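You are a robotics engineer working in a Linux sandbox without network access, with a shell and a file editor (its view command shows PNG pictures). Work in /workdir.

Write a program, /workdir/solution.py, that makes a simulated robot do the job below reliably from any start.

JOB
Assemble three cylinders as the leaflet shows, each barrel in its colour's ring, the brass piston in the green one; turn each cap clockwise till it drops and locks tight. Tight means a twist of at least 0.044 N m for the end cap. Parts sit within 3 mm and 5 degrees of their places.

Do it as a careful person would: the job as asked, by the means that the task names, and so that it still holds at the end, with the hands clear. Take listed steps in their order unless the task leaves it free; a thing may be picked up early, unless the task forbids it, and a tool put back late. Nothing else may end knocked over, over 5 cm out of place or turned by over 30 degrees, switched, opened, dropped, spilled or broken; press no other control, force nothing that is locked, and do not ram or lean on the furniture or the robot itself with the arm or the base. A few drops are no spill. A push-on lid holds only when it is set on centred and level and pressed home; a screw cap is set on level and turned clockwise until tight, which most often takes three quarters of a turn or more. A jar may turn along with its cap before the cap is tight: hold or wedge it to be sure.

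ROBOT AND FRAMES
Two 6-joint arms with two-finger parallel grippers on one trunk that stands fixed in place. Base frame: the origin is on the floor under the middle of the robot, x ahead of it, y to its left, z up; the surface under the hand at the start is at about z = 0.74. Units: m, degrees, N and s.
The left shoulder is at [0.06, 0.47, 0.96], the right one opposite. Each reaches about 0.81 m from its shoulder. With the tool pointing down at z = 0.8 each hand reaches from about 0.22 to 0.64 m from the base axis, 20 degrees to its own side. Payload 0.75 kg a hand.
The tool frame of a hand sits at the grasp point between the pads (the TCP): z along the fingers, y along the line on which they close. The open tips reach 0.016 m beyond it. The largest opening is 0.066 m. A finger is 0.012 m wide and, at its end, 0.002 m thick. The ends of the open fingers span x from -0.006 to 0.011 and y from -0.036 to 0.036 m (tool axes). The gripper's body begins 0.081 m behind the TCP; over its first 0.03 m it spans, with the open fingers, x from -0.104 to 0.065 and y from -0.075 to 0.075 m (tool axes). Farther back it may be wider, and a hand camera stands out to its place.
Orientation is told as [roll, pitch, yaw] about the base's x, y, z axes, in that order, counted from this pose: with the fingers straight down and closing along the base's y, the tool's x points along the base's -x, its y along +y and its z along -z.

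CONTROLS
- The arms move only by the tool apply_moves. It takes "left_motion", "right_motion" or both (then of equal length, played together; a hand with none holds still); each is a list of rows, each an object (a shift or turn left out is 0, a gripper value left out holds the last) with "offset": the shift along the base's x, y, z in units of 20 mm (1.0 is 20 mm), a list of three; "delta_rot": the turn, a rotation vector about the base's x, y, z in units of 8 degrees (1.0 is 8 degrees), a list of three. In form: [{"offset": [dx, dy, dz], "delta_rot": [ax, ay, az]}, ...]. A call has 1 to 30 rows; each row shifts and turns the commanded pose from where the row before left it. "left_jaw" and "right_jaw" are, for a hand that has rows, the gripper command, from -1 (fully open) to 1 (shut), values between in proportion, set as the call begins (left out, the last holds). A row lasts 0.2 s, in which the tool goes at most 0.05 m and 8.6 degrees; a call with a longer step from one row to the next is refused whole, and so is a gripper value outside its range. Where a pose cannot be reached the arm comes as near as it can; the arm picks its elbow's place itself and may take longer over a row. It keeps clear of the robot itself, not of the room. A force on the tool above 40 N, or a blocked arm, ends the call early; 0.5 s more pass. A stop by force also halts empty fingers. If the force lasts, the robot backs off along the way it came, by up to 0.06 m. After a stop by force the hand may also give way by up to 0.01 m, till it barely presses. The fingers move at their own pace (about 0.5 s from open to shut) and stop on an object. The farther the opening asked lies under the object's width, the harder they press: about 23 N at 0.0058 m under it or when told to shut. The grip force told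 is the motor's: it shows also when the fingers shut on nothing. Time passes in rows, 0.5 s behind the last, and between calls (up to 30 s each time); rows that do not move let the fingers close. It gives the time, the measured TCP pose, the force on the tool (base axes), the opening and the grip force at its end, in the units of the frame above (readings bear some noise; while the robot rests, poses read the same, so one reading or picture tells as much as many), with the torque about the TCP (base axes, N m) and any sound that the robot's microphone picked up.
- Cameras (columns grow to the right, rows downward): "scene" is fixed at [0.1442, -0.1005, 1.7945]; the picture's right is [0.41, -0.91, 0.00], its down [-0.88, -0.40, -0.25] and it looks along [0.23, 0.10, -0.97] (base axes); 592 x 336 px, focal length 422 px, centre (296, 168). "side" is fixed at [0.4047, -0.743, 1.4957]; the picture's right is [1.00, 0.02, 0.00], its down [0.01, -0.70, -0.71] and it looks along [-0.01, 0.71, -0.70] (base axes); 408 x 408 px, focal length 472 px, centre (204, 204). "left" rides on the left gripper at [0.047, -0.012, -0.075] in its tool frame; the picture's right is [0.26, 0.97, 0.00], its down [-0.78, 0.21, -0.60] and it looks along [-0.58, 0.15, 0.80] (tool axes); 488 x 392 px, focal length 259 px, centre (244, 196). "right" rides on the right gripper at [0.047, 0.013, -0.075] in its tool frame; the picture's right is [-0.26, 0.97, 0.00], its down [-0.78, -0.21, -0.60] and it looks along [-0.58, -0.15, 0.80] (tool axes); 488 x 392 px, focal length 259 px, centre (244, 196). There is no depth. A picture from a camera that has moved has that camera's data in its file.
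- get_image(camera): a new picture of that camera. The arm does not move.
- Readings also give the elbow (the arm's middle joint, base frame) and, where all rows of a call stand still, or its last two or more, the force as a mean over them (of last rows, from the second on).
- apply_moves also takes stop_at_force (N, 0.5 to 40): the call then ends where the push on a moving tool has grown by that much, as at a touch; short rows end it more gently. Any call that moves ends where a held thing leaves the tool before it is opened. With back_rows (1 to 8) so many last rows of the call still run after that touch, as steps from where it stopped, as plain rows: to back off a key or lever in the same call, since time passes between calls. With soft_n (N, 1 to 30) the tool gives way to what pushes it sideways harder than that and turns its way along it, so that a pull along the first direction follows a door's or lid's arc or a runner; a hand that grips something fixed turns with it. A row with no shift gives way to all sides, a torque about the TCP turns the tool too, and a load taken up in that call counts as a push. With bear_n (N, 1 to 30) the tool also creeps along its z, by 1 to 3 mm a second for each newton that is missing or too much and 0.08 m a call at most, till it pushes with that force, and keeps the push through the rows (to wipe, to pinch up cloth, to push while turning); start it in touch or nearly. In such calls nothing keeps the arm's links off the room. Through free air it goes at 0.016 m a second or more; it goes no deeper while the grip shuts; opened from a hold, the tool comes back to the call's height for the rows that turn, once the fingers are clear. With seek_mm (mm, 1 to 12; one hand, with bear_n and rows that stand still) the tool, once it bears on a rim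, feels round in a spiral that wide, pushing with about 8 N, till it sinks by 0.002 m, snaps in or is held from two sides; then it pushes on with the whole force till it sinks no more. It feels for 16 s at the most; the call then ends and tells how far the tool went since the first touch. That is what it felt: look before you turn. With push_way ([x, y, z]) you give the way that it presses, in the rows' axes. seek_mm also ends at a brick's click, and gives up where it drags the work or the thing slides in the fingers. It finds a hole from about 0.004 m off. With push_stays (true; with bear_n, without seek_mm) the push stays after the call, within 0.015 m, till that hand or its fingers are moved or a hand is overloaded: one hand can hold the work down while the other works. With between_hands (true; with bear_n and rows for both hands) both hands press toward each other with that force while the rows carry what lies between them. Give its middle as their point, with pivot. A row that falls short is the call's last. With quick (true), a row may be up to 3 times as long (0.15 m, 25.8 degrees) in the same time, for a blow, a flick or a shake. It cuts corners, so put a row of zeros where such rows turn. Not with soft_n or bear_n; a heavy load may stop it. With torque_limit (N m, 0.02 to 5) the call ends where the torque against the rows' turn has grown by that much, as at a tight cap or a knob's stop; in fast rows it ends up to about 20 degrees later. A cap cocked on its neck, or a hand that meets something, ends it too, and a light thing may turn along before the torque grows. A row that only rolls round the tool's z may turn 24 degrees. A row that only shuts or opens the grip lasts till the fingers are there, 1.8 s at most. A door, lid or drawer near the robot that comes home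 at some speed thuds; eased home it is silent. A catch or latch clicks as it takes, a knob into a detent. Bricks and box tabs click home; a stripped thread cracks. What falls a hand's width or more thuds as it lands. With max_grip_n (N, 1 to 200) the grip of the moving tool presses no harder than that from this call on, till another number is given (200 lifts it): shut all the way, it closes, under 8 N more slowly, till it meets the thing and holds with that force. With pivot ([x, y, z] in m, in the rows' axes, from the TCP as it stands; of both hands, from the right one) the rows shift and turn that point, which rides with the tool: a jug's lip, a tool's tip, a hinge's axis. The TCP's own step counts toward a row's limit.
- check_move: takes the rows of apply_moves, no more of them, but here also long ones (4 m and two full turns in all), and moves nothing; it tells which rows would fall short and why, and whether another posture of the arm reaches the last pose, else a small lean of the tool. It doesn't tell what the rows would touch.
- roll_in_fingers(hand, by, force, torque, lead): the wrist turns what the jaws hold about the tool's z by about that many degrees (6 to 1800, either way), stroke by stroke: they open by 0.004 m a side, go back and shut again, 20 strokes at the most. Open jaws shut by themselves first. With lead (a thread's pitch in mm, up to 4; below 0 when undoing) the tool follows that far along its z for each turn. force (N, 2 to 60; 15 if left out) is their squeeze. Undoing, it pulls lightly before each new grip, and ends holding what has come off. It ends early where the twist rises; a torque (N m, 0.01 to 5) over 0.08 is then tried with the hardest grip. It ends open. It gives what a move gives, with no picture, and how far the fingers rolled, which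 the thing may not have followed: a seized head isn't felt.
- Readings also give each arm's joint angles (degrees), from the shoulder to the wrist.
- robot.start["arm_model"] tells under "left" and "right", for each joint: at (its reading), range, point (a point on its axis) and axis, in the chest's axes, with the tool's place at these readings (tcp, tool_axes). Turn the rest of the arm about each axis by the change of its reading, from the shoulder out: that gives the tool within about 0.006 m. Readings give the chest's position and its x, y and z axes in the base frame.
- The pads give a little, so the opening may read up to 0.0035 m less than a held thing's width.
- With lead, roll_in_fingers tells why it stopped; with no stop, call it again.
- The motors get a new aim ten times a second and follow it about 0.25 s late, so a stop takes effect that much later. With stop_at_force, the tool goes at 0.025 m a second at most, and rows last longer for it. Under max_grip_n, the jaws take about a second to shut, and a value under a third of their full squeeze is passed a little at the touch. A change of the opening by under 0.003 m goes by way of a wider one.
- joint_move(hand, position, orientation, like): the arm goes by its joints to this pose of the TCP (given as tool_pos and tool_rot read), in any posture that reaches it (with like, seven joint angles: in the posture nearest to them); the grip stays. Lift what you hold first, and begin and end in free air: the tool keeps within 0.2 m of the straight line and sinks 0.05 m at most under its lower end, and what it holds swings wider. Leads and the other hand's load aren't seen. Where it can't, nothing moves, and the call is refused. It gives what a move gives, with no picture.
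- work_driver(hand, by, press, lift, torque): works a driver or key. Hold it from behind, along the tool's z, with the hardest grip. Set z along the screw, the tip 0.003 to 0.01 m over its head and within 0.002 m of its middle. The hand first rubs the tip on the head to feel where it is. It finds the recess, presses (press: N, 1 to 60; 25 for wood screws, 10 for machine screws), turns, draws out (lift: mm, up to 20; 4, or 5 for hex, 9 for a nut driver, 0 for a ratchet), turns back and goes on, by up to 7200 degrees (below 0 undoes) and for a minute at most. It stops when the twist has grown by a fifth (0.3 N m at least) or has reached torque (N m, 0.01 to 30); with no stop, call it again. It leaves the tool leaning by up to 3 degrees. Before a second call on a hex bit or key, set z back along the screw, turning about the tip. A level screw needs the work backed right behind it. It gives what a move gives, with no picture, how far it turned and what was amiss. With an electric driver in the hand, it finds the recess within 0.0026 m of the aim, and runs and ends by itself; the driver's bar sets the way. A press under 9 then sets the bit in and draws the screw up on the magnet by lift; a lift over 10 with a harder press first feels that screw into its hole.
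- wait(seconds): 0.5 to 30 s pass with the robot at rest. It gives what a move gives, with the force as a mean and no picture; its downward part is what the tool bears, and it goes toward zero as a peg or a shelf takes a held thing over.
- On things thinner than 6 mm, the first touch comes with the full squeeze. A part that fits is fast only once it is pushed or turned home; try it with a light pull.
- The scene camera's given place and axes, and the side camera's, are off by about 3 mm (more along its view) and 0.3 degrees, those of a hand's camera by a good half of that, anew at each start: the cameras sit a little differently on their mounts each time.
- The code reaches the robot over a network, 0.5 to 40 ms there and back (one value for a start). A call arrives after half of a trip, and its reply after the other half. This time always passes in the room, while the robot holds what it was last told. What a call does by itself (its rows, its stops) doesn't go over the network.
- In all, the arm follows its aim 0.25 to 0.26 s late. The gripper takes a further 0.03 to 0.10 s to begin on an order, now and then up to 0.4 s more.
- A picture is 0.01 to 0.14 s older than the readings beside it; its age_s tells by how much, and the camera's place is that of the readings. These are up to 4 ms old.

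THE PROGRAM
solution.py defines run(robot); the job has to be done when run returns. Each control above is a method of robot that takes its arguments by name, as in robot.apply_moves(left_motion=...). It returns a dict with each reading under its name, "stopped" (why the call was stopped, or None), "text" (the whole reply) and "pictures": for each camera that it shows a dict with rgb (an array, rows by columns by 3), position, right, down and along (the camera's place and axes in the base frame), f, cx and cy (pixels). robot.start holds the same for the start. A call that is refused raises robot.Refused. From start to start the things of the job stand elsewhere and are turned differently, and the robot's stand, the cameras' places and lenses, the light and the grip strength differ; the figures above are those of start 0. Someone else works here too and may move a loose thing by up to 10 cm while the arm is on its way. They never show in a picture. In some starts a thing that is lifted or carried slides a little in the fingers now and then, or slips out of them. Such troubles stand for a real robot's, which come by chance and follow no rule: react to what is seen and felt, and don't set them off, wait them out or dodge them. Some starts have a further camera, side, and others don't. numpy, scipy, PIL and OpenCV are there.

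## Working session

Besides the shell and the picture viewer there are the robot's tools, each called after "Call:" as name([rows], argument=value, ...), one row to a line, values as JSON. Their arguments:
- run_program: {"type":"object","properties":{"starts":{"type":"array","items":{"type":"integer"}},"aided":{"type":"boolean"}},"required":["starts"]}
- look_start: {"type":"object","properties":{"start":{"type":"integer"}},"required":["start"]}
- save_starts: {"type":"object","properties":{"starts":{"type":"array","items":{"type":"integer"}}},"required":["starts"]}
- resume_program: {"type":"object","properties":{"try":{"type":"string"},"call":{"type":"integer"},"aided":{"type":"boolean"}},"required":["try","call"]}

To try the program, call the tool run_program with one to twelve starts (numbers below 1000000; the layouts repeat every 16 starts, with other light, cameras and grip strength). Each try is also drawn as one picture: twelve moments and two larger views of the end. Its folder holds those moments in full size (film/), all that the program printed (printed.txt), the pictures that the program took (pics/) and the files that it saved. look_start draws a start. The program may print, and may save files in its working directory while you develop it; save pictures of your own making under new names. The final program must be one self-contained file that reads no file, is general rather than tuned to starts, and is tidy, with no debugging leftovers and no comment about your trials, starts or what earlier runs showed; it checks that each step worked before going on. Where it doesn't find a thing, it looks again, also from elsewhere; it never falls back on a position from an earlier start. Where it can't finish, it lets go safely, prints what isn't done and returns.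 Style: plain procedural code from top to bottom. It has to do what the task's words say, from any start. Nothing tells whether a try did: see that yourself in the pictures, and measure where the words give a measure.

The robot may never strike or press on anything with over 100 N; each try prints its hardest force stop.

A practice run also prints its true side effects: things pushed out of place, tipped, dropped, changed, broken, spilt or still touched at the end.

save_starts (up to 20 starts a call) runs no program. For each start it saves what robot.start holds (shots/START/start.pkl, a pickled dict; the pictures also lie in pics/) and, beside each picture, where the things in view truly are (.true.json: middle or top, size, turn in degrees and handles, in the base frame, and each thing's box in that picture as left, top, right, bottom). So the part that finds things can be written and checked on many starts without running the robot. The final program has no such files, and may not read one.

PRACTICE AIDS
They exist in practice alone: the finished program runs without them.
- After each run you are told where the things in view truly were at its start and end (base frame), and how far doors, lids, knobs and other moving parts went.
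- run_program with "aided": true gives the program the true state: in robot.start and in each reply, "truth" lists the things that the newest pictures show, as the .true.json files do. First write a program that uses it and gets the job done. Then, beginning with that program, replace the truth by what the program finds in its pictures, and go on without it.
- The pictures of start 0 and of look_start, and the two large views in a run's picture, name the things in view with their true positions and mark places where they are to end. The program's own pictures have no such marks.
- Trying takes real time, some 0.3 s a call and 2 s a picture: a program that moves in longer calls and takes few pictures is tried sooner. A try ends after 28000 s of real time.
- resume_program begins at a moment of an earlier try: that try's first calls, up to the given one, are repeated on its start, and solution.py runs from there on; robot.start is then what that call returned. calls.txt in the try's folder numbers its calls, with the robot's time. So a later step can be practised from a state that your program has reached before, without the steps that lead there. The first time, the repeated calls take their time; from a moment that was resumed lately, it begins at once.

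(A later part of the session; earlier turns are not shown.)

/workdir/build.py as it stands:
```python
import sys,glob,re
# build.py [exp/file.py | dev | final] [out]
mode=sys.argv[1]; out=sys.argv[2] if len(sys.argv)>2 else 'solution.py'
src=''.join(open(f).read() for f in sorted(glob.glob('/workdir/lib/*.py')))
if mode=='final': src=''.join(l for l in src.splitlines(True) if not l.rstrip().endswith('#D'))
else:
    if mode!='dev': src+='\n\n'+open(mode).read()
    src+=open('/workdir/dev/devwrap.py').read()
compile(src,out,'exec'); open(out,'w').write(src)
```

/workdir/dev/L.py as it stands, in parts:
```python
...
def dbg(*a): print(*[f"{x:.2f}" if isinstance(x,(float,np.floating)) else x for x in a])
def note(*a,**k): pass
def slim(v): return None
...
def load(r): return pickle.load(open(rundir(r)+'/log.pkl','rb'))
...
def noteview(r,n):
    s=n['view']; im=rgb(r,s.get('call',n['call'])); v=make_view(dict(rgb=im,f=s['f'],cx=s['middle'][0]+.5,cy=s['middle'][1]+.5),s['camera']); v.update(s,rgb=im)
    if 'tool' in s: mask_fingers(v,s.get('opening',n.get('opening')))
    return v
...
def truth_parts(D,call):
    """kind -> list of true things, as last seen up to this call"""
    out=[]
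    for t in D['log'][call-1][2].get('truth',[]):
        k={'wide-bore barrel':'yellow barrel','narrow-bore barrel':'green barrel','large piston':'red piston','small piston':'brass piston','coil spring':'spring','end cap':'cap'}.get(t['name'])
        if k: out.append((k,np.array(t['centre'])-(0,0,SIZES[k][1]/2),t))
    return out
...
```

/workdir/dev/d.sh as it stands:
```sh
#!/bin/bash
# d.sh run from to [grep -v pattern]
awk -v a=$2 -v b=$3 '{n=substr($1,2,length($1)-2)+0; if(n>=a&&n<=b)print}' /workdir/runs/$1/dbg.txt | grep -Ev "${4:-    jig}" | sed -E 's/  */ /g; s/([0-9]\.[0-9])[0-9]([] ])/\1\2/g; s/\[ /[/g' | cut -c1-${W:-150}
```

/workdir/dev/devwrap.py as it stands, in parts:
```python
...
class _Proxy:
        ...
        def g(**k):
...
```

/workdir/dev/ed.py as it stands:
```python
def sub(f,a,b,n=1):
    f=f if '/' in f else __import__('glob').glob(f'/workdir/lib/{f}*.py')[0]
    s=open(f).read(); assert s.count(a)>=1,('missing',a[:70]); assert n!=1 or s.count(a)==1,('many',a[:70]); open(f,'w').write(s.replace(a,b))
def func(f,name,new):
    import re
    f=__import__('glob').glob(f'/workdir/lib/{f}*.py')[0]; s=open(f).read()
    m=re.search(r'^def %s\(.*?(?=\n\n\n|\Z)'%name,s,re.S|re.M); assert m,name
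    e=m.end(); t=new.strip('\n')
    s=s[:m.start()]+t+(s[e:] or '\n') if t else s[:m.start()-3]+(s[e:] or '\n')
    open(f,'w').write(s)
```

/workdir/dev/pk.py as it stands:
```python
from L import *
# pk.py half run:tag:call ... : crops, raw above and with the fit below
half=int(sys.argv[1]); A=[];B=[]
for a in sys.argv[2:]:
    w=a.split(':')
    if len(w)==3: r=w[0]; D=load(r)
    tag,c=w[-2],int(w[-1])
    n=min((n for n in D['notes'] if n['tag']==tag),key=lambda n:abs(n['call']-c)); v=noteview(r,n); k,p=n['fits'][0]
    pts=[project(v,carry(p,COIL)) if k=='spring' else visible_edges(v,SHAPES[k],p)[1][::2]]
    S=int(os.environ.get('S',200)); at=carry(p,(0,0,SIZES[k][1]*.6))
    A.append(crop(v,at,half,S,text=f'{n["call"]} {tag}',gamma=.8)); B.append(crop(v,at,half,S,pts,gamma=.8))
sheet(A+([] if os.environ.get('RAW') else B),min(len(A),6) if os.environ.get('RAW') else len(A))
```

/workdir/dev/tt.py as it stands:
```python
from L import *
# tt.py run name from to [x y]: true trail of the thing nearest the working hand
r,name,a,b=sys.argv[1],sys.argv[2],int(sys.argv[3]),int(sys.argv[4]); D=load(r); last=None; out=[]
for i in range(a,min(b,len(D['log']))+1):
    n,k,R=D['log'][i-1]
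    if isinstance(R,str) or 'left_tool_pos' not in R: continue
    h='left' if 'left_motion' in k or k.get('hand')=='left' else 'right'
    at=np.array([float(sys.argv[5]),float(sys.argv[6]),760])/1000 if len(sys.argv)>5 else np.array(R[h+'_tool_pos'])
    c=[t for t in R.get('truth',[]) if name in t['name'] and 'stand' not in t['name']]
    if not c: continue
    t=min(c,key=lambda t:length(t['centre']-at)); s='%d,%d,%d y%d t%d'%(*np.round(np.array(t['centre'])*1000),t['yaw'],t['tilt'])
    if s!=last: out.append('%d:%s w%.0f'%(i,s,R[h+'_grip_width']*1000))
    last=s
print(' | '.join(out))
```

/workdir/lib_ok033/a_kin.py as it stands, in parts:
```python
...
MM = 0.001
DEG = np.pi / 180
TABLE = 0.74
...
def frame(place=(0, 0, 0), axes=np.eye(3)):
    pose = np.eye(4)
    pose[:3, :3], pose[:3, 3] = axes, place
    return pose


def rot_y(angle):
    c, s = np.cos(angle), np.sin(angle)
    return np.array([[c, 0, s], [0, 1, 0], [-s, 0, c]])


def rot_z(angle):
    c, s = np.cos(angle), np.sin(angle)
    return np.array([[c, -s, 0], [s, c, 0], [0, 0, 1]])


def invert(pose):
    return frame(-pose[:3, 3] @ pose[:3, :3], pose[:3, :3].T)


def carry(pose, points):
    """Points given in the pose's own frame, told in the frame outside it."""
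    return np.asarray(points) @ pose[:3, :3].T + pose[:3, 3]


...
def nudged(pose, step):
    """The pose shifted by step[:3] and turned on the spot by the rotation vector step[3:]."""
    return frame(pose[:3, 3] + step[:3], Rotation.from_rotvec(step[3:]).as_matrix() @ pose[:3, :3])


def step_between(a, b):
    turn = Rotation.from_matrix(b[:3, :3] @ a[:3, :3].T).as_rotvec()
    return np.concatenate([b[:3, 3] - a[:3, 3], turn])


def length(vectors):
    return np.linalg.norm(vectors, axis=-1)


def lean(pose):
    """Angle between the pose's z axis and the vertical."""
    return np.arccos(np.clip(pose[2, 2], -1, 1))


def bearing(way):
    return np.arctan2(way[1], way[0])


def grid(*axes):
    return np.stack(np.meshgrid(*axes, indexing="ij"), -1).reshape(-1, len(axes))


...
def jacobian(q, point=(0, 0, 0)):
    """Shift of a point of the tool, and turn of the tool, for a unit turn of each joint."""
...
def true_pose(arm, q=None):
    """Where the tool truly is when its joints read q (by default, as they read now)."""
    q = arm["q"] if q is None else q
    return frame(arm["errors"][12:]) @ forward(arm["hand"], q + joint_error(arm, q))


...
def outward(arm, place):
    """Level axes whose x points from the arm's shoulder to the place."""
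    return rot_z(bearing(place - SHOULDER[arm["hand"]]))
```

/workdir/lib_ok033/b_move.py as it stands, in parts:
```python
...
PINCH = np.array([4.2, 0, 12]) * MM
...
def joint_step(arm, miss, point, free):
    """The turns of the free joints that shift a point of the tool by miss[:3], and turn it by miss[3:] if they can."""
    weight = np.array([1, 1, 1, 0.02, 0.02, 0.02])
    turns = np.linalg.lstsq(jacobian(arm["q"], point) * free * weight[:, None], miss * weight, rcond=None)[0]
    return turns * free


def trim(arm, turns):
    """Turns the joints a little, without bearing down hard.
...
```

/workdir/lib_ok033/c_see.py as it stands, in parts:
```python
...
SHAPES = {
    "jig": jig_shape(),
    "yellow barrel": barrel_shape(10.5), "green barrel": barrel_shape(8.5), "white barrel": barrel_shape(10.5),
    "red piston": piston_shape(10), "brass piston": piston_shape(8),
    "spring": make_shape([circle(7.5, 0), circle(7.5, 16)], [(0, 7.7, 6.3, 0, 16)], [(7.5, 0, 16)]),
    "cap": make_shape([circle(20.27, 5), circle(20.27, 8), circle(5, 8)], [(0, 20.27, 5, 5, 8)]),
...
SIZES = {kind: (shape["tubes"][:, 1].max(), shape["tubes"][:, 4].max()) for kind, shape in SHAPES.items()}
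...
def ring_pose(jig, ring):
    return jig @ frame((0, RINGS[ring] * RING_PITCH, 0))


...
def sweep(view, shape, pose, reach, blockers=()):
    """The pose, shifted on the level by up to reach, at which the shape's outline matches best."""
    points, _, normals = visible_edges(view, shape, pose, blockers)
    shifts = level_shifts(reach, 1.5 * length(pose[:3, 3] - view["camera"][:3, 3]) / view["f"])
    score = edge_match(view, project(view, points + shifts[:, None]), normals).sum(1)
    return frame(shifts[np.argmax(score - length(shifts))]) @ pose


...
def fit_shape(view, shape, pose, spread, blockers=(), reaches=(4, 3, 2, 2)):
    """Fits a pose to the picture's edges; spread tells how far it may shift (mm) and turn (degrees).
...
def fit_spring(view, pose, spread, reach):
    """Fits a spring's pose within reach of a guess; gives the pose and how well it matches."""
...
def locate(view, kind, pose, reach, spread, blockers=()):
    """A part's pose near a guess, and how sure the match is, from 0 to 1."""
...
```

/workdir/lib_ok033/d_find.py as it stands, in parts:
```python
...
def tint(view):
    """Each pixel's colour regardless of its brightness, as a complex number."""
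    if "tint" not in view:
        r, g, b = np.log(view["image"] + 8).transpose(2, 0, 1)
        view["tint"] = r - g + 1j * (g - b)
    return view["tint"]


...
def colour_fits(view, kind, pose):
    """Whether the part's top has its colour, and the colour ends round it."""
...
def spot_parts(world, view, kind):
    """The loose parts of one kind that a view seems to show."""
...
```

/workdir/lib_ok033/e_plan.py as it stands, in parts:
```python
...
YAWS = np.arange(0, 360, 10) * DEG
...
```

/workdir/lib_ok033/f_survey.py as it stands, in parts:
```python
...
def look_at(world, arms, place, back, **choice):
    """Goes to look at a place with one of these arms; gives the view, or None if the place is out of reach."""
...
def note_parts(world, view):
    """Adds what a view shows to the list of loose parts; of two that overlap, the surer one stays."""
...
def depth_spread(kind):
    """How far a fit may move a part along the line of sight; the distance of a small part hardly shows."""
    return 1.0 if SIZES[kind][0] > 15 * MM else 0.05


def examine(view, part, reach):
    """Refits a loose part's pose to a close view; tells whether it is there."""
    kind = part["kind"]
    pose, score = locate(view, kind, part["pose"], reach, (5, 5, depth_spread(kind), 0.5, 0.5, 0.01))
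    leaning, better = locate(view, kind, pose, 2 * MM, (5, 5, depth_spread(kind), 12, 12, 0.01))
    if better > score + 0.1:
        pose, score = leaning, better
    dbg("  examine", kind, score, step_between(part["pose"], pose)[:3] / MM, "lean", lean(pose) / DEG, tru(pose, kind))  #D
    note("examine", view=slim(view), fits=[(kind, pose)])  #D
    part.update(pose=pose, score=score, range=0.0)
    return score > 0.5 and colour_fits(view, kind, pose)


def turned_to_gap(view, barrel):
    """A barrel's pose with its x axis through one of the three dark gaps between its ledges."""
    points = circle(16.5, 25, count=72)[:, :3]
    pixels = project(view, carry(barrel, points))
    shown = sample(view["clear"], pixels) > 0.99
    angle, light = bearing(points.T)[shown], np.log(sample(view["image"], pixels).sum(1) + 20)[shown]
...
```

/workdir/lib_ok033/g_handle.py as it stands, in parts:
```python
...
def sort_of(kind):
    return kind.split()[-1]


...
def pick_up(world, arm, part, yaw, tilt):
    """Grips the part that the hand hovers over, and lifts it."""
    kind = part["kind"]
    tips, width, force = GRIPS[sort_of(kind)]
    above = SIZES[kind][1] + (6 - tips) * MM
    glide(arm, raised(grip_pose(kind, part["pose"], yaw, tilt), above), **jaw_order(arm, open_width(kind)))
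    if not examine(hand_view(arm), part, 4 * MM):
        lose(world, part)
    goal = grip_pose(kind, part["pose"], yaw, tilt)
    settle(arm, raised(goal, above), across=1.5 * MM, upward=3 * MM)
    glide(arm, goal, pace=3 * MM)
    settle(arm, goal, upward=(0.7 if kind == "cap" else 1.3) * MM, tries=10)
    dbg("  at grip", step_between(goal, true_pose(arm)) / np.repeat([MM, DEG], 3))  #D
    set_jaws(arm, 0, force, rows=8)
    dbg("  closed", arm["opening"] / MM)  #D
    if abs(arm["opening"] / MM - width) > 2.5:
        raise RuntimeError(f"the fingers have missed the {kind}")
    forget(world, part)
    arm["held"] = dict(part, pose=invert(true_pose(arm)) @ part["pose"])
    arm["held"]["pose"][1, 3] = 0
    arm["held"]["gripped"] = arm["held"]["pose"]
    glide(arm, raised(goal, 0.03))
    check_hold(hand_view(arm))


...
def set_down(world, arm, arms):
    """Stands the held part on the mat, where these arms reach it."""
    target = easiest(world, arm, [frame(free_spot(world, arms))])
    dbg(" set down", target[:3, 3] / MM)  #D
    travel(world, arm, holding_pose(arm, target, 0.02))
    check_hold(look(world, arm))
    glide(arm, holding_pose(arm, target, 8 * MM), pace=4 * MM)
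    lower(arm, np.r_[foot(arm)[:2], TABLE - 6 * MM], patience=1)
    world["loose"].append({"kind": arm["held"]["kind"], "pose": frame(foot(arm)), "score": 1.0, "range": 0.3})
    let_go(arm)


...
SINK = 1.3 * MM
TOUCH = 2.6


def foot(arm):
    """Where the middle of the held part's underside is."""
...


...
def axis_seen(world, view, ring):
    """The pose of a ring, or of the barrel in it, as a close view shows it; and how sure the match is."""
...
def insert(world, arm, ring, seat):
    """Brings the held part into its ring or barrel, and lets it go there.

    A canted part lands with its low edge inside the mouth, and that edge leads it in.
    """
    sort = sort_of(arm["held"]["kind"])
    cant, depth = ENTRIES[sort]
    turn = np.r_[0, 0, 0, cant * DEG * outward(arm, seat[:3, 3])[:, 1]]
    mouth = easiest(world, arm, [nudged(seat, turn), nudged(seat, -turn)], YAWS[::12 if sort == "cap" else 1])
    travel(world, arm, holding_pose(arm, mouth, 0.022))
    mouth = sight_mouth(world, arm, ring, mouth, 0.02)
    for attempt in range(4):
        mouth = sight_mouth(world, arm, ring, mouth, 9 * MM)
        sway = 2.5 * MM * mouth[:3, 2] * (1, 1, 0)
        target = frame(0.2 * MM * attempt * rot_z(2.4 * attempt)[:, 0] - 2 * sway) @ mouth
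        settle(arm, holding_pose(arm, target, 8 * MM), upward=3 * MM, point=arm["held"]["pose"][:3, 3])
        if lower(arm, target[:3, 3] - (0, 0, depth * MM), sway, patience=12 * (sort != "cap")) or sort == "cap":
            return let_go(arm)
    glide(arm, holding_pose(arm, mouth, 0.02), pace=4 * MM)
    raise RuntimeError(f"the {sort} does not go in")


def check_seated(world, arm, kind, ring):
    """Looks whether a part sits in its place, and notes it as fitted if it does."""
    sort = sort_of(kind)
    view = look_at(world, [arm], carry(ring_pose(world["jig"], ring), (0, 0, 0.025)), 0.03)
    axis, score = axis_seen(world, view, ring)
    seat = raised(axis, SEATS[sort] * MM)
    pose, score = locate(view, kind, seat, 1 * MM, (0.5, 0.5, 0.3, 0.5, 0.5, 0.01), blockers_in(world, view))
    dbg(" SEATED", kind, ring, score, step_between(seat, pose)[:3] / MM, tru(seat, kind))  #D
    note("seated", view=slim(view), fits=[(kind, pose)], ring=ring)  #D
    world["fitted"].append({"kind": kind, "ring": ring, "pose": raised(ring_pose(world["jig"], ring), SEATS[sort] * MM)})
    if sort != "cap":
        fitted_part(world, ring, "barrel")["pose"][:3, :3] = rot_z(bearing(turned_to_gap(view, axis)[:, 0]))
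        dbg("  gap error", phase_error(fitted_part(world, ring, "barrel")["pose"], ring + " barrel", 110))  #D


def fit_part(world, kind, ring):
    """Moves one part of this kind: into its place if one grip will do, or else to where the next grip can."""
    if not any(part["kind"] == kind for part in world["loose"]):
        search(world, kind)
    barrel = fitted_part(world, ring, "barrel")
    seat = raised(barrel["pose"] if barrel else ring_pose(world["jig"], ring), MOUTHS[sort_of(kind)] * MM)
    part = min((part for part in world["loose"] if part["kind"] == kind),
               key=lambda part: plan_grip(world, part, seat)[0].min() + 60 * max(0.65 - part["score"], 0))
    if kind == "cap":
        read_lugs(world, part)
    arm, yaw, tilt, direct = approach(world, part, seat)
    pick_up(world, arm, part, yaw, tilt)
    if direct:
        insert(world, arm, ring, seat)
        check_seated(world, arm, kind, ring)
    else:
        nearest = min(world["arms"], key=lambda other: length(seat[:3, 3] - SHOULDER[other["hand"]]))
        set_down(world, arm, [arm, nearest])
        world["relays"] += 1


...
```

```bash
cd /workdir; cat > /tmp/e1.py <<'E'
import sys; sys.path.insert(0,'/workdir/dev')
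from ed import *
func('g','lower','''
def lower(arm, place, depth, sway=np.zeros(3), patience=0):
    """Lowers the held part's foot to a place and on by a depth, with a light push; tells whether it got so deep.

    While the part stands on something, it is rubbed to and fro and urged aside by sway, for patience steps.
    """
    first, sunk, rubs, aside, unloaded = true_pose(arm), 0.5 * MM, 0, np.zeros(3), [1.0]
    trail = []  #D
    for _ in range(30 + patience):
        start, before = foot(arm), aside
        spare = np.median(unloaded) + (5 if start[2] > place[2] + 2.5 * MM else 1.8) - arm["push"]
        if sunk >= 0.5 * MM:
            unloaded.append(arm["push"])
        elif spare < 0:
            rubs += 1
            aside = rubs * sway + (0.6 + 0.1 * rubs) * MM * rot_z(2.6 * rubs)[:, 0]
        if start[2] <= place[2] - depth or rubs > patience or length((place - start)[:2]) > 6 * MM:
            break
        miss = 0.35 * (place + before - start) + aside - before
        miss = np.r_[miss[:2], -np.clip(sunk, 0, SINK), 0, 0, step_between(true_pose(arm), first)[5]]
        turns = joint_step(arm, miss, arm["held"]["pose"][:3, 3], np.array([0, 1, 0, 1, 1, 1]))
        turns[1] = -SINK * np.clip((spare + 1) / 2.5, 0.01, 1) / jacobian(arm["q"])[2, 1]
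        trim(arm, turns)
        sunk = start[2] - foot(arm)[2]
        trail.append(np.r_[(foot(arm) - place) @ outward(arm, place) / MM, rubs])  #D
    note("lower", trail=np.array(trail), kind=arm["held"]["kind"], place=place)  #D
    dbg("  lower", len(trail), (foot(arm) - place + (0, 0, depth)) / MM, rubs, tru(frame(foot(arm)), arm["held"]["kind"]))  #D
    return foot(arm)[2] <= place[2] - depth
''')
sub('g','TOUCH = 2.6\n','')
sub('g','lower(arm, np.r_[foot(arm)[:2], TABLE - 6 * MM], patience=1)','lower(arm, np.r_[foot(arm)[:2], TABLE], 6 * MM)')
sub('g','lower(arm, target[:3, 3] - (0, 0, depth * MM), sway,','lower(arm, target[:3, 3], depth * MM, sway,')
sub('g','''    arm["held"] = dict(part, pose=invert(true_pose(arm)) @ part["pose"])
    arm["held"]["pose"][1, 3] = 0
    arm["held"]["gripped"] = arm["held"]["pose"]
''','''    pose = invert(true_pose(arm)) @ part["pose"]
    squared = nudged(pose, np.r_[0, -pose[1, 3], 0, np.cross(pose[:3, 2], pose[:3, 2] * (1, 0, 1))])
    arm["held"] = dict(part, pose=squared, gripped=squared)
''')
func('f','examine','''
def examine(view, part, reach):
    """Refits a loose part's pose to a close view; tells whether it is there. One side of it may be propped up."""
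    kind = part["kind"]
    pose, score = locate(view, kind, part["pose"], reach, (5, 5, depth_spread(kind), 0.5, 0.5, 0.01))
    if score < 0.75:
        propped = frame((0, 0, SIZES[kind][0] * (np.sin(18 * DEG) - np.sin(lean(pose)))), rot_y(18 * DEG))
        guesses = [pose] + [frame(pose[:3, 3], rot_z(yaw)) @ propped for yaw in YAWS[::6]]
        leaning, better = max((locate(view, kind, guess, 4 * MM, (5, 5, depth_spread(kind), 10, 10, 0.01))
                               for guess in guesses), key=lambda fit: fit[1])
        if better > score + 0.1:
            pose, score = leaning, better
            part["lugs known"] = False
    dbg("  examine", kind, score, step_between(part["pose"], pose)[:3] / MM, "lean", lean(pose) / DEG, tru(pose, kind))  #D
    note("examine", view=slim(view), fits=[(kind, pose)])  #D
    part.update(pose=pose, score=score, range=0.0)
    return score > 0.45 and colour_fits(view, kind, pose)
''')
sub('f','''        guesses = [pose] + [frame(pose[:3, 3], rot_z(yaw)) @ propped for yaw in YAWS[::6]]
''','''        guesses = [pose] + [frame(pose[:3, 3], rot_z(yaw)) @ propped @ frame(axes=rot_z(bearing(pose[:, 0]) - yaw))
                            for yaw in YAWS[::6]]
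''')
sub('f','''            part["lugs known"] = False
''','')
func('f','search','''
def loose_parts(world, kind):
    return [part for part in world["loose"] if part["kind"] == kind]


def look_round(world, kind, place, back):
    """Notes the parts that show round a place; gives the places where a part of this kind merely seems to be."""
    view = look_at(world, world["arms"], place, back)
    if view is None:
        return []
    note("search", view=slim(view), at=np.array(place))  #D
    note_parts(world, view)
    hints = sorted(spot_parts(world, view, kind), key=lambda part: -part["score"])
    return [hint["pose"][:3, 3] for hint in hints[:2] if hint["score"] > 0.3]


def search(world, kind):
    """Looks for a part: first round the place where one was lost, then all over the table."""
    jig = world["jig"][:3, 3]
    places = list(grid([jig[0] - 0.14, jig[0] + 0.16], jig[1] + np.linspace(-0.36, 0.36, 5), [TABLE]))
    places.sort(key=lambda place: length(place - world["lost at"]))
    for place in [(*world["lost at"][:2], TABLE), *places]:
        hints = look_round(world, kind, place, 0.2)
        while hints and not loose_parts(world, kind):
            look_round(world, kind, hints.pop(0), 0.07)
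        if loose_parts(world, kind):
            return
    raise RuntimeError(f"no {kind} is to be seen")
''')
sub('g','if not any(part["kind"] == kind for part in world["loose"]):','if not loose_parts(world, kind):')
sub('g','min((part for part in world["loose"] if part["kind"] == kind),\n               key','min(loose_parts(world, kind),\n               key')
sub('g','''    if sort != "cap":
        fitted''','''    if sort != "cap":
        view2 = look_at(world, [arm], carry(ring_pose(world["jig"], ring), (0, 0, 0.025)), 0.03, best_tilt=10 * DEG)  #D
        note("oblique", view=slim(view2), fits=[(ring + " barrel", axis_seen(world, view2, ring)[0])], ring=ring, sort=sort)  #D
        fitted''')
E
python3 /tmp/e1.py; cd dev; cat > t35.py <<'E'
from L import *
def tru(*a): return ''
for r,cs in (('033_start9',(249,251,258)),('033_start4',(381,))):
    D=load(r)
    for c in cs:
        n=[n for n in D['notes'] if n['tag']=='examine' and n['call']==c][0]; k,p=n['fits'][0]; v=noteview(r,n)
        part=dict(kind=k,pose=frame(p[:3,3])); examine(v,part,4*MM); print(part['pose'][:3,2])
E
python3 t35.py; ./d.sh 033_start4 379 392 '    jig|grip|STEP|gap|SEAT'; cd ..; python3 build.py dev
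```

```text
[379] plan spring [457.2 -118.0 740. ] right tilt -20.0 yaw 270.0 cost 0.1 True
[381] examine spring 0.2 [2.1 7.1 0. ] lean 0.3 T<spring 469,20,773 y-66 t7>
[381] TROUBLE the spring is not where it was
[384] plan spring [591.3 -172.2 740. ] right tilt -20.0 yaw 230.0 cost 0.0 True
[386] examine spring 0.7 [1.5 -0.2 0. ] lean 0.2 T<spring 594,-172,750 y30 t16>
[388] examine spring 0.7 [0.0 -0.3 0. ] lean 0.4 T<spring 594,-172,750 y30 t16>
[391] closed 14.70Traceback (most recent call last):
  File "/workdir/dev/t35.py", line 7, in <module>
    part=dict(kind=k,pose=frame(p[:3,3])); examine(v,part,4*MM); print(part['pose'][:3,2])
                                           ~~~~~~~^^^^^^^^^^^^^
  File "<string>", line 1103, in examine
NameError: name 'tru' is not defined. Did you mean: 'True'?
```

```bash
cd /workdir/dev; echo "def tru(*a): return ''" >> L.py; sed -i "s/('033_start4',(381,))/('033_start4',(386,388))/" t35.py; python3 t35.py; python3 tt.py 033_start4 spring 365 600 470 20 | cut -c1-900; ./d.sh 033_start4 391 400 '    jig|grip|STEP|gap|SEAT|axis'
```

```text
  examine red piston 0.64 [0.01 0.   0.  ] lean 0.07 
[-0. -0.  1.]
  examine red piston 0.54 [-0.01  0.02  0.  ] lean 0.20 
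[ 0. -0.  1.]
  examine red piston 0.63 [-0.02  0.01  0.  ] lean 0.20 
[-0. -0.  1.]
  examine spring 0.83 [-1.41 -0.4   2.09] lean 11.20 
[0.19 0.05 0.98]
  examine spring 0.70 [-0.12 -0.15  0.  ] lean 0.25 
[-0.  0.  1.]
365:471,20,790 y-64 t5 w14 | 366:469,19,787 y-65 t4 w14 | 367:469,20,787 y-64 t4 w14 | 368:469,20,785 y-65 t3 w14 | 369:471,21,786 y-64 t5 w14 | 370:471,20,785 y-65 t4 w14 | 371:471,20,785 y-64 t5 w14 | 372:469,18,781 y-65 t3 w14 | 373:469,19,781 y-64 t4 w14 | 374:468,19,779 y-65 t3 w14 | 375:468,20,780 y-65 t3 w14 | 376:469,20,773 y-66 t7 w23 | 555:470,20,769 y-66 t0 w39 | 557:471,21,769 y-66 t0 w39 | 558:470,20,770 y-66 t0 w39 | 561:471,21,769 y-67 t0 w39 | 562:471,20,770 y-68 t1 w39 | 563:471,21,770 y-68 t0 w39 | 564:470,19,769 y-67 t0 w47 | 590:470,19,769 y-68 t0 w25 | 592:470,19,769 y-72 t0 w25 | 593:469,20,769 y-81 t0 w25 | 594:469,20,769 y-92 t0 w25 | 595:470,20,769 y-101 t0 w25 | 596:470,20,769 y-108 t0 w25 | 597:470,19,769 y-108 t1 w25 | 598:470,19,769 y-108 t0 w25
[391] closed 14.70
[393] slides [0.5 0.5 0.5 0.5 ]
[393] held 0.5 [-0.5 0.0 0. 0. 0. 0. ] lean 0.4 T<spring 595,-172,778 y17 t19>
[396] slides [0.5 0.4 0.4 0.3]
[396] held 0.5 [-0.9 -0.0 0. 0. 0. 0. ] lean 3.9 T<spring 471,-57,808 y31 t24>
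[398] slides [0.3 0.3 0.2 0.1]
[398] held 0.3 [-0.9 -0.0 0. 0. 0. 0. ] lean 12.0 T<spring 470,-57,797 y31 t24>
```

```bash
cd /workdir/dev; python3 pk.py 42 033_start9:examine:249 examine:251 held:276 033_start4:examine:388 held:393 held:396; ./d.sh 033_start9 270 310 '    jig|grip|STEP|gap|SEAT|axis'
```

```text
[277] closed 6.20
[279] slides [0.4 0.4 0.3 0.3 ]
[279] held 0.4 [-1.3 -0.0 -0. -0. -4.6 0.0] lean 4.1 T<piston 450,-172,780 y-151 t1>
[282] slides [0.5 0.4 0.4 0.4]
[282] held 0.5 [-1.4 -0. -0. -0. -4.8 0.0] lean 12.2 T<piston 468,-111,813 y-146 t10>
[284] slides [0.5 0.4 0.4 0.4]
[284] held 0.5 [-1.1 0. -0. -0. -4.1 0.0] lean 11.6 T<piston 468,-112,802 y-146 t10>
[299] lower 13 [-1.1 -0.9 -1.3] 0 T<piston 467,-111,785 y-146 t10>
[304] plan spring [391.9 -128.9 739.9] right tilt -27.0 yaw 80.0 cost 0.1 True
[306] examine spring 0.8 [-1.2 -0.8 0. ] lean 0.1 T<spring 392,-130,748 y160 t0>
[308] examine spring 0.8 [-0.1 0.0 -0. ] lean 0.1 T<spring 392,-130,748 y160 t0>
```

View /workdir/v/a.png

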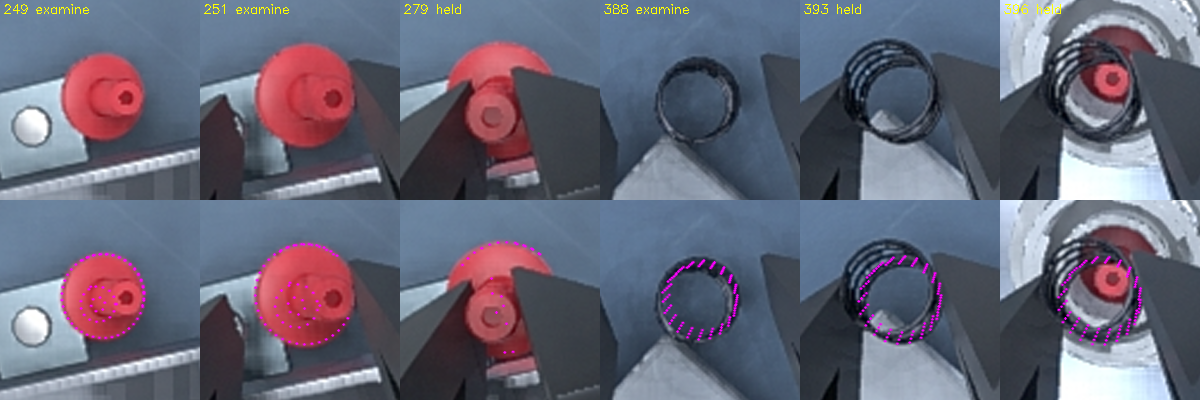

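```bash
cd /workdir/dev; cat > t36.py <<'E'
from L import *
import multiprocessing as mp
def job(r):
    D=load(r); out=[]; prev=None
    for n in [n for n in D['notes'] if n['tag']=='held']:
        k,p=n['fits'][0]
        if sort_of(k) not in sys.argv[1]: continue
        v=noteview(r,n); T=v['tool']; first=prev is None or n['call']-prev>12; prev=n['call']
        if first: g=invert(T)@p; g=frame(g[:3,3],T[:3,:3].T)
        t=min([x[2] for x in truth_parts(D,n['call']) if x[0]==k],key=lambda t:length(t['centre']-p[:3,3]))
        v=dict(v,camera=invert(T)@v['camera']); res=[]
        if k=='spring':
            G=[(s,a) for s in (0,4,8) for a in (0,-15,15)]
            F=[fit_spring(v,frame(PINCH,rot_y(a*DEG))@frame(-PINCH)@g@frame((0,0,-s*MM)),(1.5,.5,.05,4,8,.05),(4*MM,0)) for s,a in G]
            j=np.argmax([f[1]-.05*(i>0) for i,f in enumerate(F)]); out.append('%s%d:%d/%d(%.0f%s)'%('| ' if first else '',n['call'],lean(T@F[j][0])/DEG,t['tilt'],F[j][1]*100,'' if j==0 else ' s%d'%G[j][0]))
        else:
            for w in (0,25,50):
                u=dict(v,image=np.dstack([100*tint(v).real,100*tint(v).imag,w*np.log(v['image'].sum(2)+24)]),edges=None)
                sc=[]
                for s in (0,4,8):
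                    q=g@frame((0,0,-s*MM)); sc.append(fit_shape(u,SHAPES[k],sweep(u,SHAPES[k],q,(5*MM,0)),(1.5,.12,.05,.05,4,.05))[1])
                res.append((sc[0],sc[0]-max(sc[1:])))
            out.append((k,res))
    return out
R=mp.Pool(2).map(job,['033_start%d'%s for s in (3,4,7,8,9,10)])
if 'spring' in sys.argv[1]:
    for o in R: print(*o)
else:
  for k in ('red piston','brass piston'):
    A=np.array([o[1] for r in R for o in r if o[0]==k]); print(k,len(A),'score',A[...,0].mean(0),'margin',A[...,1].mean(0),'worst',np.sort(A[...,1],0)[:3].T.ravel())
E
python3 t36.py piston; time python3 t36.py spring
```

```text
red piston 37 score [0.65 0.66 0.69] margin [0.09 0.1  0.12] worst [-0.24 -0.19 -0.15 -0.19 -0.19 -0.15 -0.1  -0.06 -0.06]
brass piston 18 score [0.6  0.61 0.63] margin [0.08 0.08 0.09] worst [-0.09 -0.09 -0.06 -0.16 -0.07 -0.03 -0.11 -0.07 -0.04]
| 299:3/1(84) 302:7/5(47) 304:7/4(31) | 344:1/1(88) 347:5/3(34) 349:26/3(39 s8) | 387:1/1(77) 390:4/4(46) 392:5/4(33)
| 314:2/0(88) 317:22/4(45 s8) 319:5/4(32 s8) | 351:2/1(87) 354:32/5(56 s0) 356:31/4(47 s8) | 393:21/19(72 s0) 396:7/24(54) 398:15/24(46 s4)
| 277:2/1(92) 280:23/4(47 s0) 282:23/6(49 s4) | 314:2/1(86) 317:4/4(40) 319:2/3(46) | 356:2/1(90) 359:5/4(47) 361:17/3(62 s0)
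| 332:2/1(91) 335:6/3(44) 337:19/2(35 s8) | 378:2/1(92) 381:7/4(43) 383:7/4(32) | 421:2/1(66) 424:23/5(45 s4) 426:8/4(35)
| 317:1/1(88) 320:8/4(45) 322:2/4(40 s8) | 355:2/0(89) 358:5/4(39) 360:5/4(36) | 398:1/1(83) 401:5/6(51) 403:7/4(40) | 430:5/5(37)
| 346:0/2(89) 349:2/2(57) 351:5/3(53) | 387:1/0(79) 390:3/5(47) 392:2/5(45) | 417:3/0(84) 420:6/5(56) 422:31/5(40 s8)
real	0m17.088s
user	0m33.140s
sys	0m0.126s
```

```bash
cd /workdir; ls; wc -l lib/*; cat build.py; cat dev/ed.py
```

```text
build.py
dev
exp
lib
lib_ok033
lib_old1
lib_old2
lib_old3
pics
runs
shots
solution.py
solution_033.py
start0
v
  138 lib/a_kin.py
  166 lib/b_move.py
  338 lib/c_see.py
  138 lib/d_find.py
  148 lib/e_plan.py
  203 lib/f_survey.py
  408 lib/g_handle.py
   64 lib/h_run.py
 1603 total
import sys,glob,re
# build.py [exp/file.py | dev | final] [out]
mode=sys.argv[1]; out=sys.argv[2] if len(sys.argv)>2 else 'solution.py'
src=''.join(open(f).read() for f in sorted(glob.glob('/workdir/lib/*.py')))
if mode=='final': src=''.join(l for l in src.splitlines(True) if not l.rstrip().endswith('#D'))
else:
    if mode!='dev': src+='\n\n'+open(mode).read()
    src+=open('/workdir/dev/devwrap.py').read()
compile(src,out,'exec'); open(out,'w').write(src)
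def sub(f,a,b,n=1):
    f=f if '/' in f else __import__('glob').glob(f'/workdir/lib/{f}*.py')[0]
    s=open(f).read(); assert s.count(a)>=1,('missing',a[:70]); assert n!=1 or s.count(a)==1,('many',a[:70]); open(f,'w').write(s.replace(a,b))
def func(f,name,new):
    import re
    f=__import__('glob').glob(f'/workdir/lib/{f}*.py')[0]; s=open(f).read()
    m=re.search(r'^def %s\(.*?(?=\n\n\n|\Z)'%name,s,re.S|re.M); assert m,name
    e=m.end(); t=new.strip('\n')
    s=s[:m.start()]+t+(s[e:] or '\n') if t else s[:m.start()-3]+(s[e:] or '\n')
    open(f,'w').write(s)
```

```bash
cd /workdir; cat lib/a_kin.py lib/b_move.py
```

```text
"""Assembles three cylinders in the jig: barrels, then pistons, then springs, then bayonet caps.

Poses are 4 x 4 matrices in the base frame, lengths are metres and joint angles radians.
"""
import itertools

import cv2
import numpy as np
from scipy.spatial.transform import Rotation

MM = 0.001
DEG = np.pi / 180
TABLE = 0.74
SIDES = {"left": 1, "right": -1}


# ---------------------------------------------------------------- poses

def frame(place=(0, 0, 0), axes=np.eye(3)):
    pose = np.eye(4)
    pose[:3, :3], pose[:3, 3] = axes, place
    return pose


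def rot_y(angle):
    c, s = np.cos(angle), np.sin(angle)
    return np.array([[c, 0, s], [0, 1, 0], [-s, 0, c]])


def rot_z(angle):
    c, s = np.cos(angle), np.sin(angle)
    return np.array([[c, -s, 0], [s, c, 0], [0, 0, 1]])


def invert(pose):
    return frame(-pose[:3, 3] @ pose[:3, :3], pose[:3, :3].T)


def carry(pose, points):
    """Points given in the pose's own frame, told in the frame outside it."""
    return np.asarray(points) @ pose[:3, :3].T + pose[:3, 3]


def raised(pose, height):
    return frame((0, 0, height)) @ pose


def nudged(pose, step):
    """The pose shifted by step[:3] and turned on the spot by the rotation vector step[3:]."""
    return frame(pose[:3, 3] + step[:3], Rotation.from_rotvec(step[3:]).as_matrix() @ pose[:3, :3])


def step_between(a, b):
    turn = Rotation.from_matrix(b[:3, :3] @ a[:3, :3].T).as_rotvec()
    return np.concatenate([b[:3, 3] - a[:3, 3], turn])


def length(vectors):
    return np.linalg.norm(vectors, axis=-1)


def lean(pose):
    """Angle between the pose's z axis and the vertical."""
    return np.arccos(np.clip(pose[2, 2], -1, 1))


def bearing(way):
    return np.arctan2(way[1], way[0])


def grid(*axes):
    return np.stack(np.meshgrid(*axes, indexing="ij"), -1).reshape(-1, len(axes))


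# ---------------------------------------------------------------- arm model

SHOULDER = {"left": np.array([0.06, 0.47, 0.96]), "right": np.array([0.06, -0.47, 0.96])}
UPPER_ARM, FOREARM, WRIST, ELBOW_CRANK = 0.30585, 0.3, 0.1997, 11.227 * DEG
JOINT_SIGNS = {"left": np.array([-1, 1, 1, -1, 1, -1]), "right": np.ones(6)}
JOINT_LOW = np.array([-120, -70, 30, -120, 14, -170]) * DEG
JOINT_HIGH = np.array([120, 66, 160, 120, 120, 170]) * DEG
# Spread of the arm's errors: joint offsets, sag per metre of lever, shift of the stand.
ERROR_SPREAD = np.r_[np.array([2, 1, 1, 3, 2, 3]) * DEG, np.array([0.01, 1, 2, 6, 6, 0.01]) * DEG,
                     12 * MM, 12 * MM, 5 * MM]


def forward(hand, q):
    """Tool pose for the joints waist, shoulder, elbow, forearm roll, wrist pitch and wrist roll."""
    forearm = rot_z(q[0]) @ rot_y(q[1] + q[2])
    axes = forearm @ rot_z(q[3]) @ rot_y(q[4]) @ rot_z(q[5])
    upper = rot_z(q[0]) @ rot_y(q[1] + ELBOW_CRANK)
    return frame(SHOULDER[hand] + UPPER_ARM * upper[:, 2] + FOREARM * forearm[:, 2] + WRIST * axes[:, 2], axes)


def inverse(hand, pose):
    """Joints for a tool pose; beyond reach, those of the stretched arm."""
    wrist = pose[:3, 3] - WRIST * pose[:3, 2] - SHOULDER[hand]
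    bend = np.arccos(np.clip((wrist @ wrist - UPPER_ARM ** 2 - FOREARM ** 2) / (2 * UPPER_ARM * FOREARM), -1, 1))
    waist = np.arctan2(wrist[1], wrist[0])
    upper = (np.arctan2(np.hypot(*wrist[:2]), wrist[2])
             - np.arctan2(FOREARM * np.sin(bend), UPPER_ARM + FOREARM * np.cos(bend)))
    rest = (rot_z(waist) @ rot_y(upper + bend)).T @ pose[:3, :3]
    return np.array([waist, upper - ELBOW_CRANK, bend + ELBOW_CRANK, np.arctan2(rest[1, 2], rest[0, 2]),
                     np.arccos(np.clip(rest[2, 2], -1, 1)), np.arctan2(rest[2, 1], -rest[2, 0])])


def jacobian(q, point=(0, 0, 0)):
    """Shift of a point of the tool, and turn of the tool, for a unit turn of each joint."""
    waist = rot_z(q[0])
    forearm = waist @ rot_y(q[1] + q[2])
    rolled = forearm @ rot_z(q[3])
    tool = rolled @ rot_y(q[4]) @ rot_z(q[5])
    elbow = UPPER_ARM * (waist @ rot_y(q[1] + ELBOW_CRANK))[:, 2]
    wrist = elbow + FOREARM * forearm[:, 2]
    axes = np.array([waist[:, 2], waist[:, 1], waist[:, 1], forearm[:, 2], rolled[:, 1], tool[:, 2]])
    pivots = np.array([np.zeros(3), np.zeros(3), elbow, wrist, wrist, wrist])
    return np.vstack([np.cross(axes, wrist + WRIST * tool[:, 2] + tool @ point - pivots).T, axes.T])


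def joint_error(arm, q):
    return arm["errors"][:6] - arm["errors"][6:12] * jacobian(q)[2]


def true_pose(arm, q=None):
    """Where the tool truly is when its joints read q (by default, as they read now)."""
    q = arm["q"] if q is None else q
    return frame(arm["errors"][12:]) @ forward(arm["hand"], q + joint_error(arm, q))


def joints_for(arm, pose):
    """The joint readings at which the tool truly has this pose."""
    q = inverse(arm["hand"], frame(-arm["errors"][12:]) @ pose)
    return q - joint_error(arm, q - arm["errors"][:6])


def outward(arm, place):
    """Level axes whose x points from the arm's shoulder to the place."""
    return rot_z(bearing(place - SHOULDER[arm["hand"]]))


# ---------------------------------------------------------------- motion

# Half the dead band that friction gives each joint, its droop per metre of lever, its stiffness in N m per radian.
PLAY = np.array([0.14, 0.6, 0.35, 0.12, 0.1, 0.3]) * DEG
DROOP = np.array([0, 2.1, 1.7, 1.8, 1.5, 0]) * DEG
STIFFNESS = np.array([45, 260, 240, 60, 55, 10])
FULL_OPENING = 66 * MM
ROW_UNITS = np.repeat([20 * MM, 8 * DEG], 3)
PINCH = np.array([4.2, 0, 12]) * MM


def new_arm(robot, hand):
    arm = {"robot": robot, "hand": hand, "errors": np.zeros(len(ERROR_SPREAD)), "sightings": [],
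           "side": np.zeros(6), "wiggle": 1.2 * DEG, "held": None, "parked": False, "camera known": False,
           "shunned": []}
    take_readings(arm, robot.start)
    arm["aim"], arm["command"] = arm["q"], forward(hand, arm["q"])
    arm["mount"] = invert(forward(hand, arm["q"])) @ camera_pose(robot.start["pictures"][hand])
    return arm


def take_readings(arm, reply):
    """Notes a reply's readings; the tool pose and the joint angles are merged into one set of joints."""
    hand = arm["hand"]
    axes = Rotation.from_euler("xyz", reply[hand + "_tool_rot"], degrees=True).as_matrix() @ rot_y(np.pi)
    q = np.radians(np.delete(reply[hand + "_joint angles"], 2)) * JOINT_SIGNS[hand]
    weight = np.repeat([DEG / MM, 1], 3)
    miss = step_between(forward(hand, q), frame(reply[hand + "_tool_pos"], axes)) * weight
    system = np.vstack([jacobian(q) * weight[:, None], np.eye(6)])
    arm["q"] = q + np.linalg.lstsq(system, np.r_[miss, np.zeros(6)], rcond=None)[0]
    arm["opening"], arm["push"] = reply[hand + "_grip_width"], reply[hand + "_force"][2]
    arm["reply"] = reply


def balanced(q, push=0.0):
    """The command under which the joints rest at q while the fingers bear down with push newtons."""
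    return q + jacobian(q, PINCH)[2] * (DROOP - push / STIFFNESS)


def hold_here(arm):
    """Commands the pose that the arm has, so that its command is known again after a stop."""
    arm["aim"], arm["side"] = arm["q"], np.zeros(6)
    arm["command"] = forward(arm["hand"], balanced(arm["q"]))
    angles = Rotation.from_matrix(arm["command"][:3, :3] @ rot_y(np.pi)).as_euler("xyz", degrees=True)
    try:
        take_readings(arm, arm["robot"].joint_move(
            hand=arm["hand"], position=arm["command"][:3, 3].tolist(), orientation=angles.tolist(),
            like=list(arm["reply"][arm["hand"] + "_joint angles"])))
    except arm["robot"].Refused:
        arm["command"] = forward(arm["hand"], arm["q"])


def send(arm, rows, **options):
    for first in range(0, len(rows), 30):
        reply = arm["robot"].apply_moves(**{arm["hand"] + "_motion": rows[first:first + 30]}, **options)
        take_readings(arm, reply)
        if reply["stopped"]:
            hold_here(arm)
            if any(rows):
                raise RuntimeError(reply["stopped"])
    return reply


def poses_between(hand, start, end):
    """Poses, at most one row apart, that lead evenly from one set of joints to another."""
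    count = 1
    while True:
        poses = [forward(hand, q) for q in np.linspace(start, end, count + 1)]
        steps = np.array([step_between(a, b) for a, b in zip(poses, poses[1:])])
        excess = max(length(steps[:, :3]).max() / 0.04, length(steps[:, 3:]).max() / (8.4 * DEG))
        if excess <= 1:
            return poses[1:]
        count = int(np.ceil(count * excess))


def rows_to(arm, q):
    """The rows that move the arm's command to these joints, rounded as the robot would round them."""
    rows = []
    for pose in poses_between(arm["hand"], inverse(arm["hand"], arm["command"]), q):
        step = np.round(step_between(arm["command"], pose) / ROW_UNITS / 0.005) * 0.005
        arm["command"] = nudged(arm["command"], step * ROW_UNITS)
        rows.append({"offset": step[:3].tolist(), "delta_rot": step[3:].tolist()})
    return rows


def within_range(path):
    """A list of joint readings, with each joint held at its end where the path would pass that."""
    return np.clip(np.unwrap(path, axis=0), JOINT_LOW - 2 * DEG, JOINT_HIGH + 2 * DEG)


def drive(arm, path, rest=2, push=0.0, **options):
    """Follows a list of joint readings, allowing for friction, while bearing down with push newtons."""
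    rows = []
    for q, force in zip(within_range([arm["aim"], *path])[1:], np.broadcast_to(push, len(path))):
        arm["side"] = np.clip(arm["side"] + (q - arm["aim"]) / (0.1 * DEG), -1, 1)
        if force:
            arm["side"][1] = 1
        rows += rows_to(arm, balanced(q, force) + arm["side"] * PLAY)
        arm["aim"] = q
    send(arm, rows + [{}] * rest, **options)
    if abs(arm["q"] - arm["aim"])[:5].max() > 2.5 * DEG:
        dbg("  short", arm["q"] / DEG, arm["aim"] / DEG)  #D
        arm["shunned"].append(arm["aim"])
        hold_here(arm)
        raise RuntimeError("the arm has fallen short")


def line(arm, start, goal, pace):
    """Joints that lead the tool in a straight line, by pace at a time."""
    step = step_between(start, goal)
    count = int(max(length(step[:3]) / pace, length(step[3:]) / (7 * DEG))) + 1
    return [joints_for(arm, nudged(start, step * (i + 1) / count)) for i in range(count)]


def glide(arm, goal, pace=10 * MM, **options):
    drive(arm, line(arm, true_pose(arm, arm["aim"]), goal, pace), **options)


def joint_step(arm, miss, point, free):
    """The turns of the free joints that shift a point of the tool by miss[:3], and turn it by miss[3:] if they can."""
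    weight = np.array([1, 1, 1, 0.02, 0.02, 0.02])
    turns = np.linalg.lstsq(jacobian(arm["q"], point) * free * weight[:, None], miss * weight, rcond=None)[0]
    return turns * free


def trim(arm, turns):
    """Turns the joints a little, without bearing down hard.

    A joint that has stuck is urged on harder, and one that is to stay is eased. The arm ignores tiny
    orders, so each comes with a small roll of the wrist, to and fro.
    """
    rest, side = balanced(arm["q"]), np.sign(turns)
    urge = inverse(arm["hand"], arm["command"]) - rest
    urge[:3] = (side * np.maximum(side * urge, 0.7 * PLAY))[:3]
    urge[5] = arm["wiggle"] = -arm["wiggle"]
    command = rest + np.clip(urge + turns, -3 * DEG, 3 * DEG)
    command[1] = min(command[1], balanced(arm["q"], 9.0)[1] + PLAY[1])
    send(arm, rows_to(arm, command))
    arm["aim"], arm["side"] = arm["q"], np.zeros(6)


def settle(arm, goal, across=0.9 * MM, upward=1.6 * MM, point=PINCH, tries=10):
    """In free air: trims the joints till a point of the tool is where the goal pose has it.

    The big joints move in jerks, so the last millimetres are left to the wrist.
    """
    for _ in range(tries):
        pose = true_pose(arm)
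        miss = np.r_[carry(goal, point) - carry(pose, point), step_between(pose, goal)[3:]]
        if length(miss[:2]) < across and abs(miss[2]) < upward and length(miss[3:5]) < DEG + across / WRIST:
            return True
        off = abs(joints_for(arm, goal) - arm["q"]) / DEG
        free = np.array([off[0] > 0.3, abs(miss[2]) > 0.8 * upward or off[2] > 0.8, off[2] > 0.8, 1, 1, 1])
        trim(arm, 0.6 * joint_step(arm, miss, point, free))
    dbg("   unsettled", miss / np.repeat([MM, DEG], 3))  #D
    return False


def jaw_order(arm, opening, force=200):
    return {arm["hand"] + "_jaw": float(np.clip(1 - 2 * opening / FULL_OPENING, -1, 1)), "max_grip_n": force}


def set_jaws(arm, opening, force=200, rows=4):
    send(arm, [{}] * rows, **jaw_order(arm, opening, force))
```

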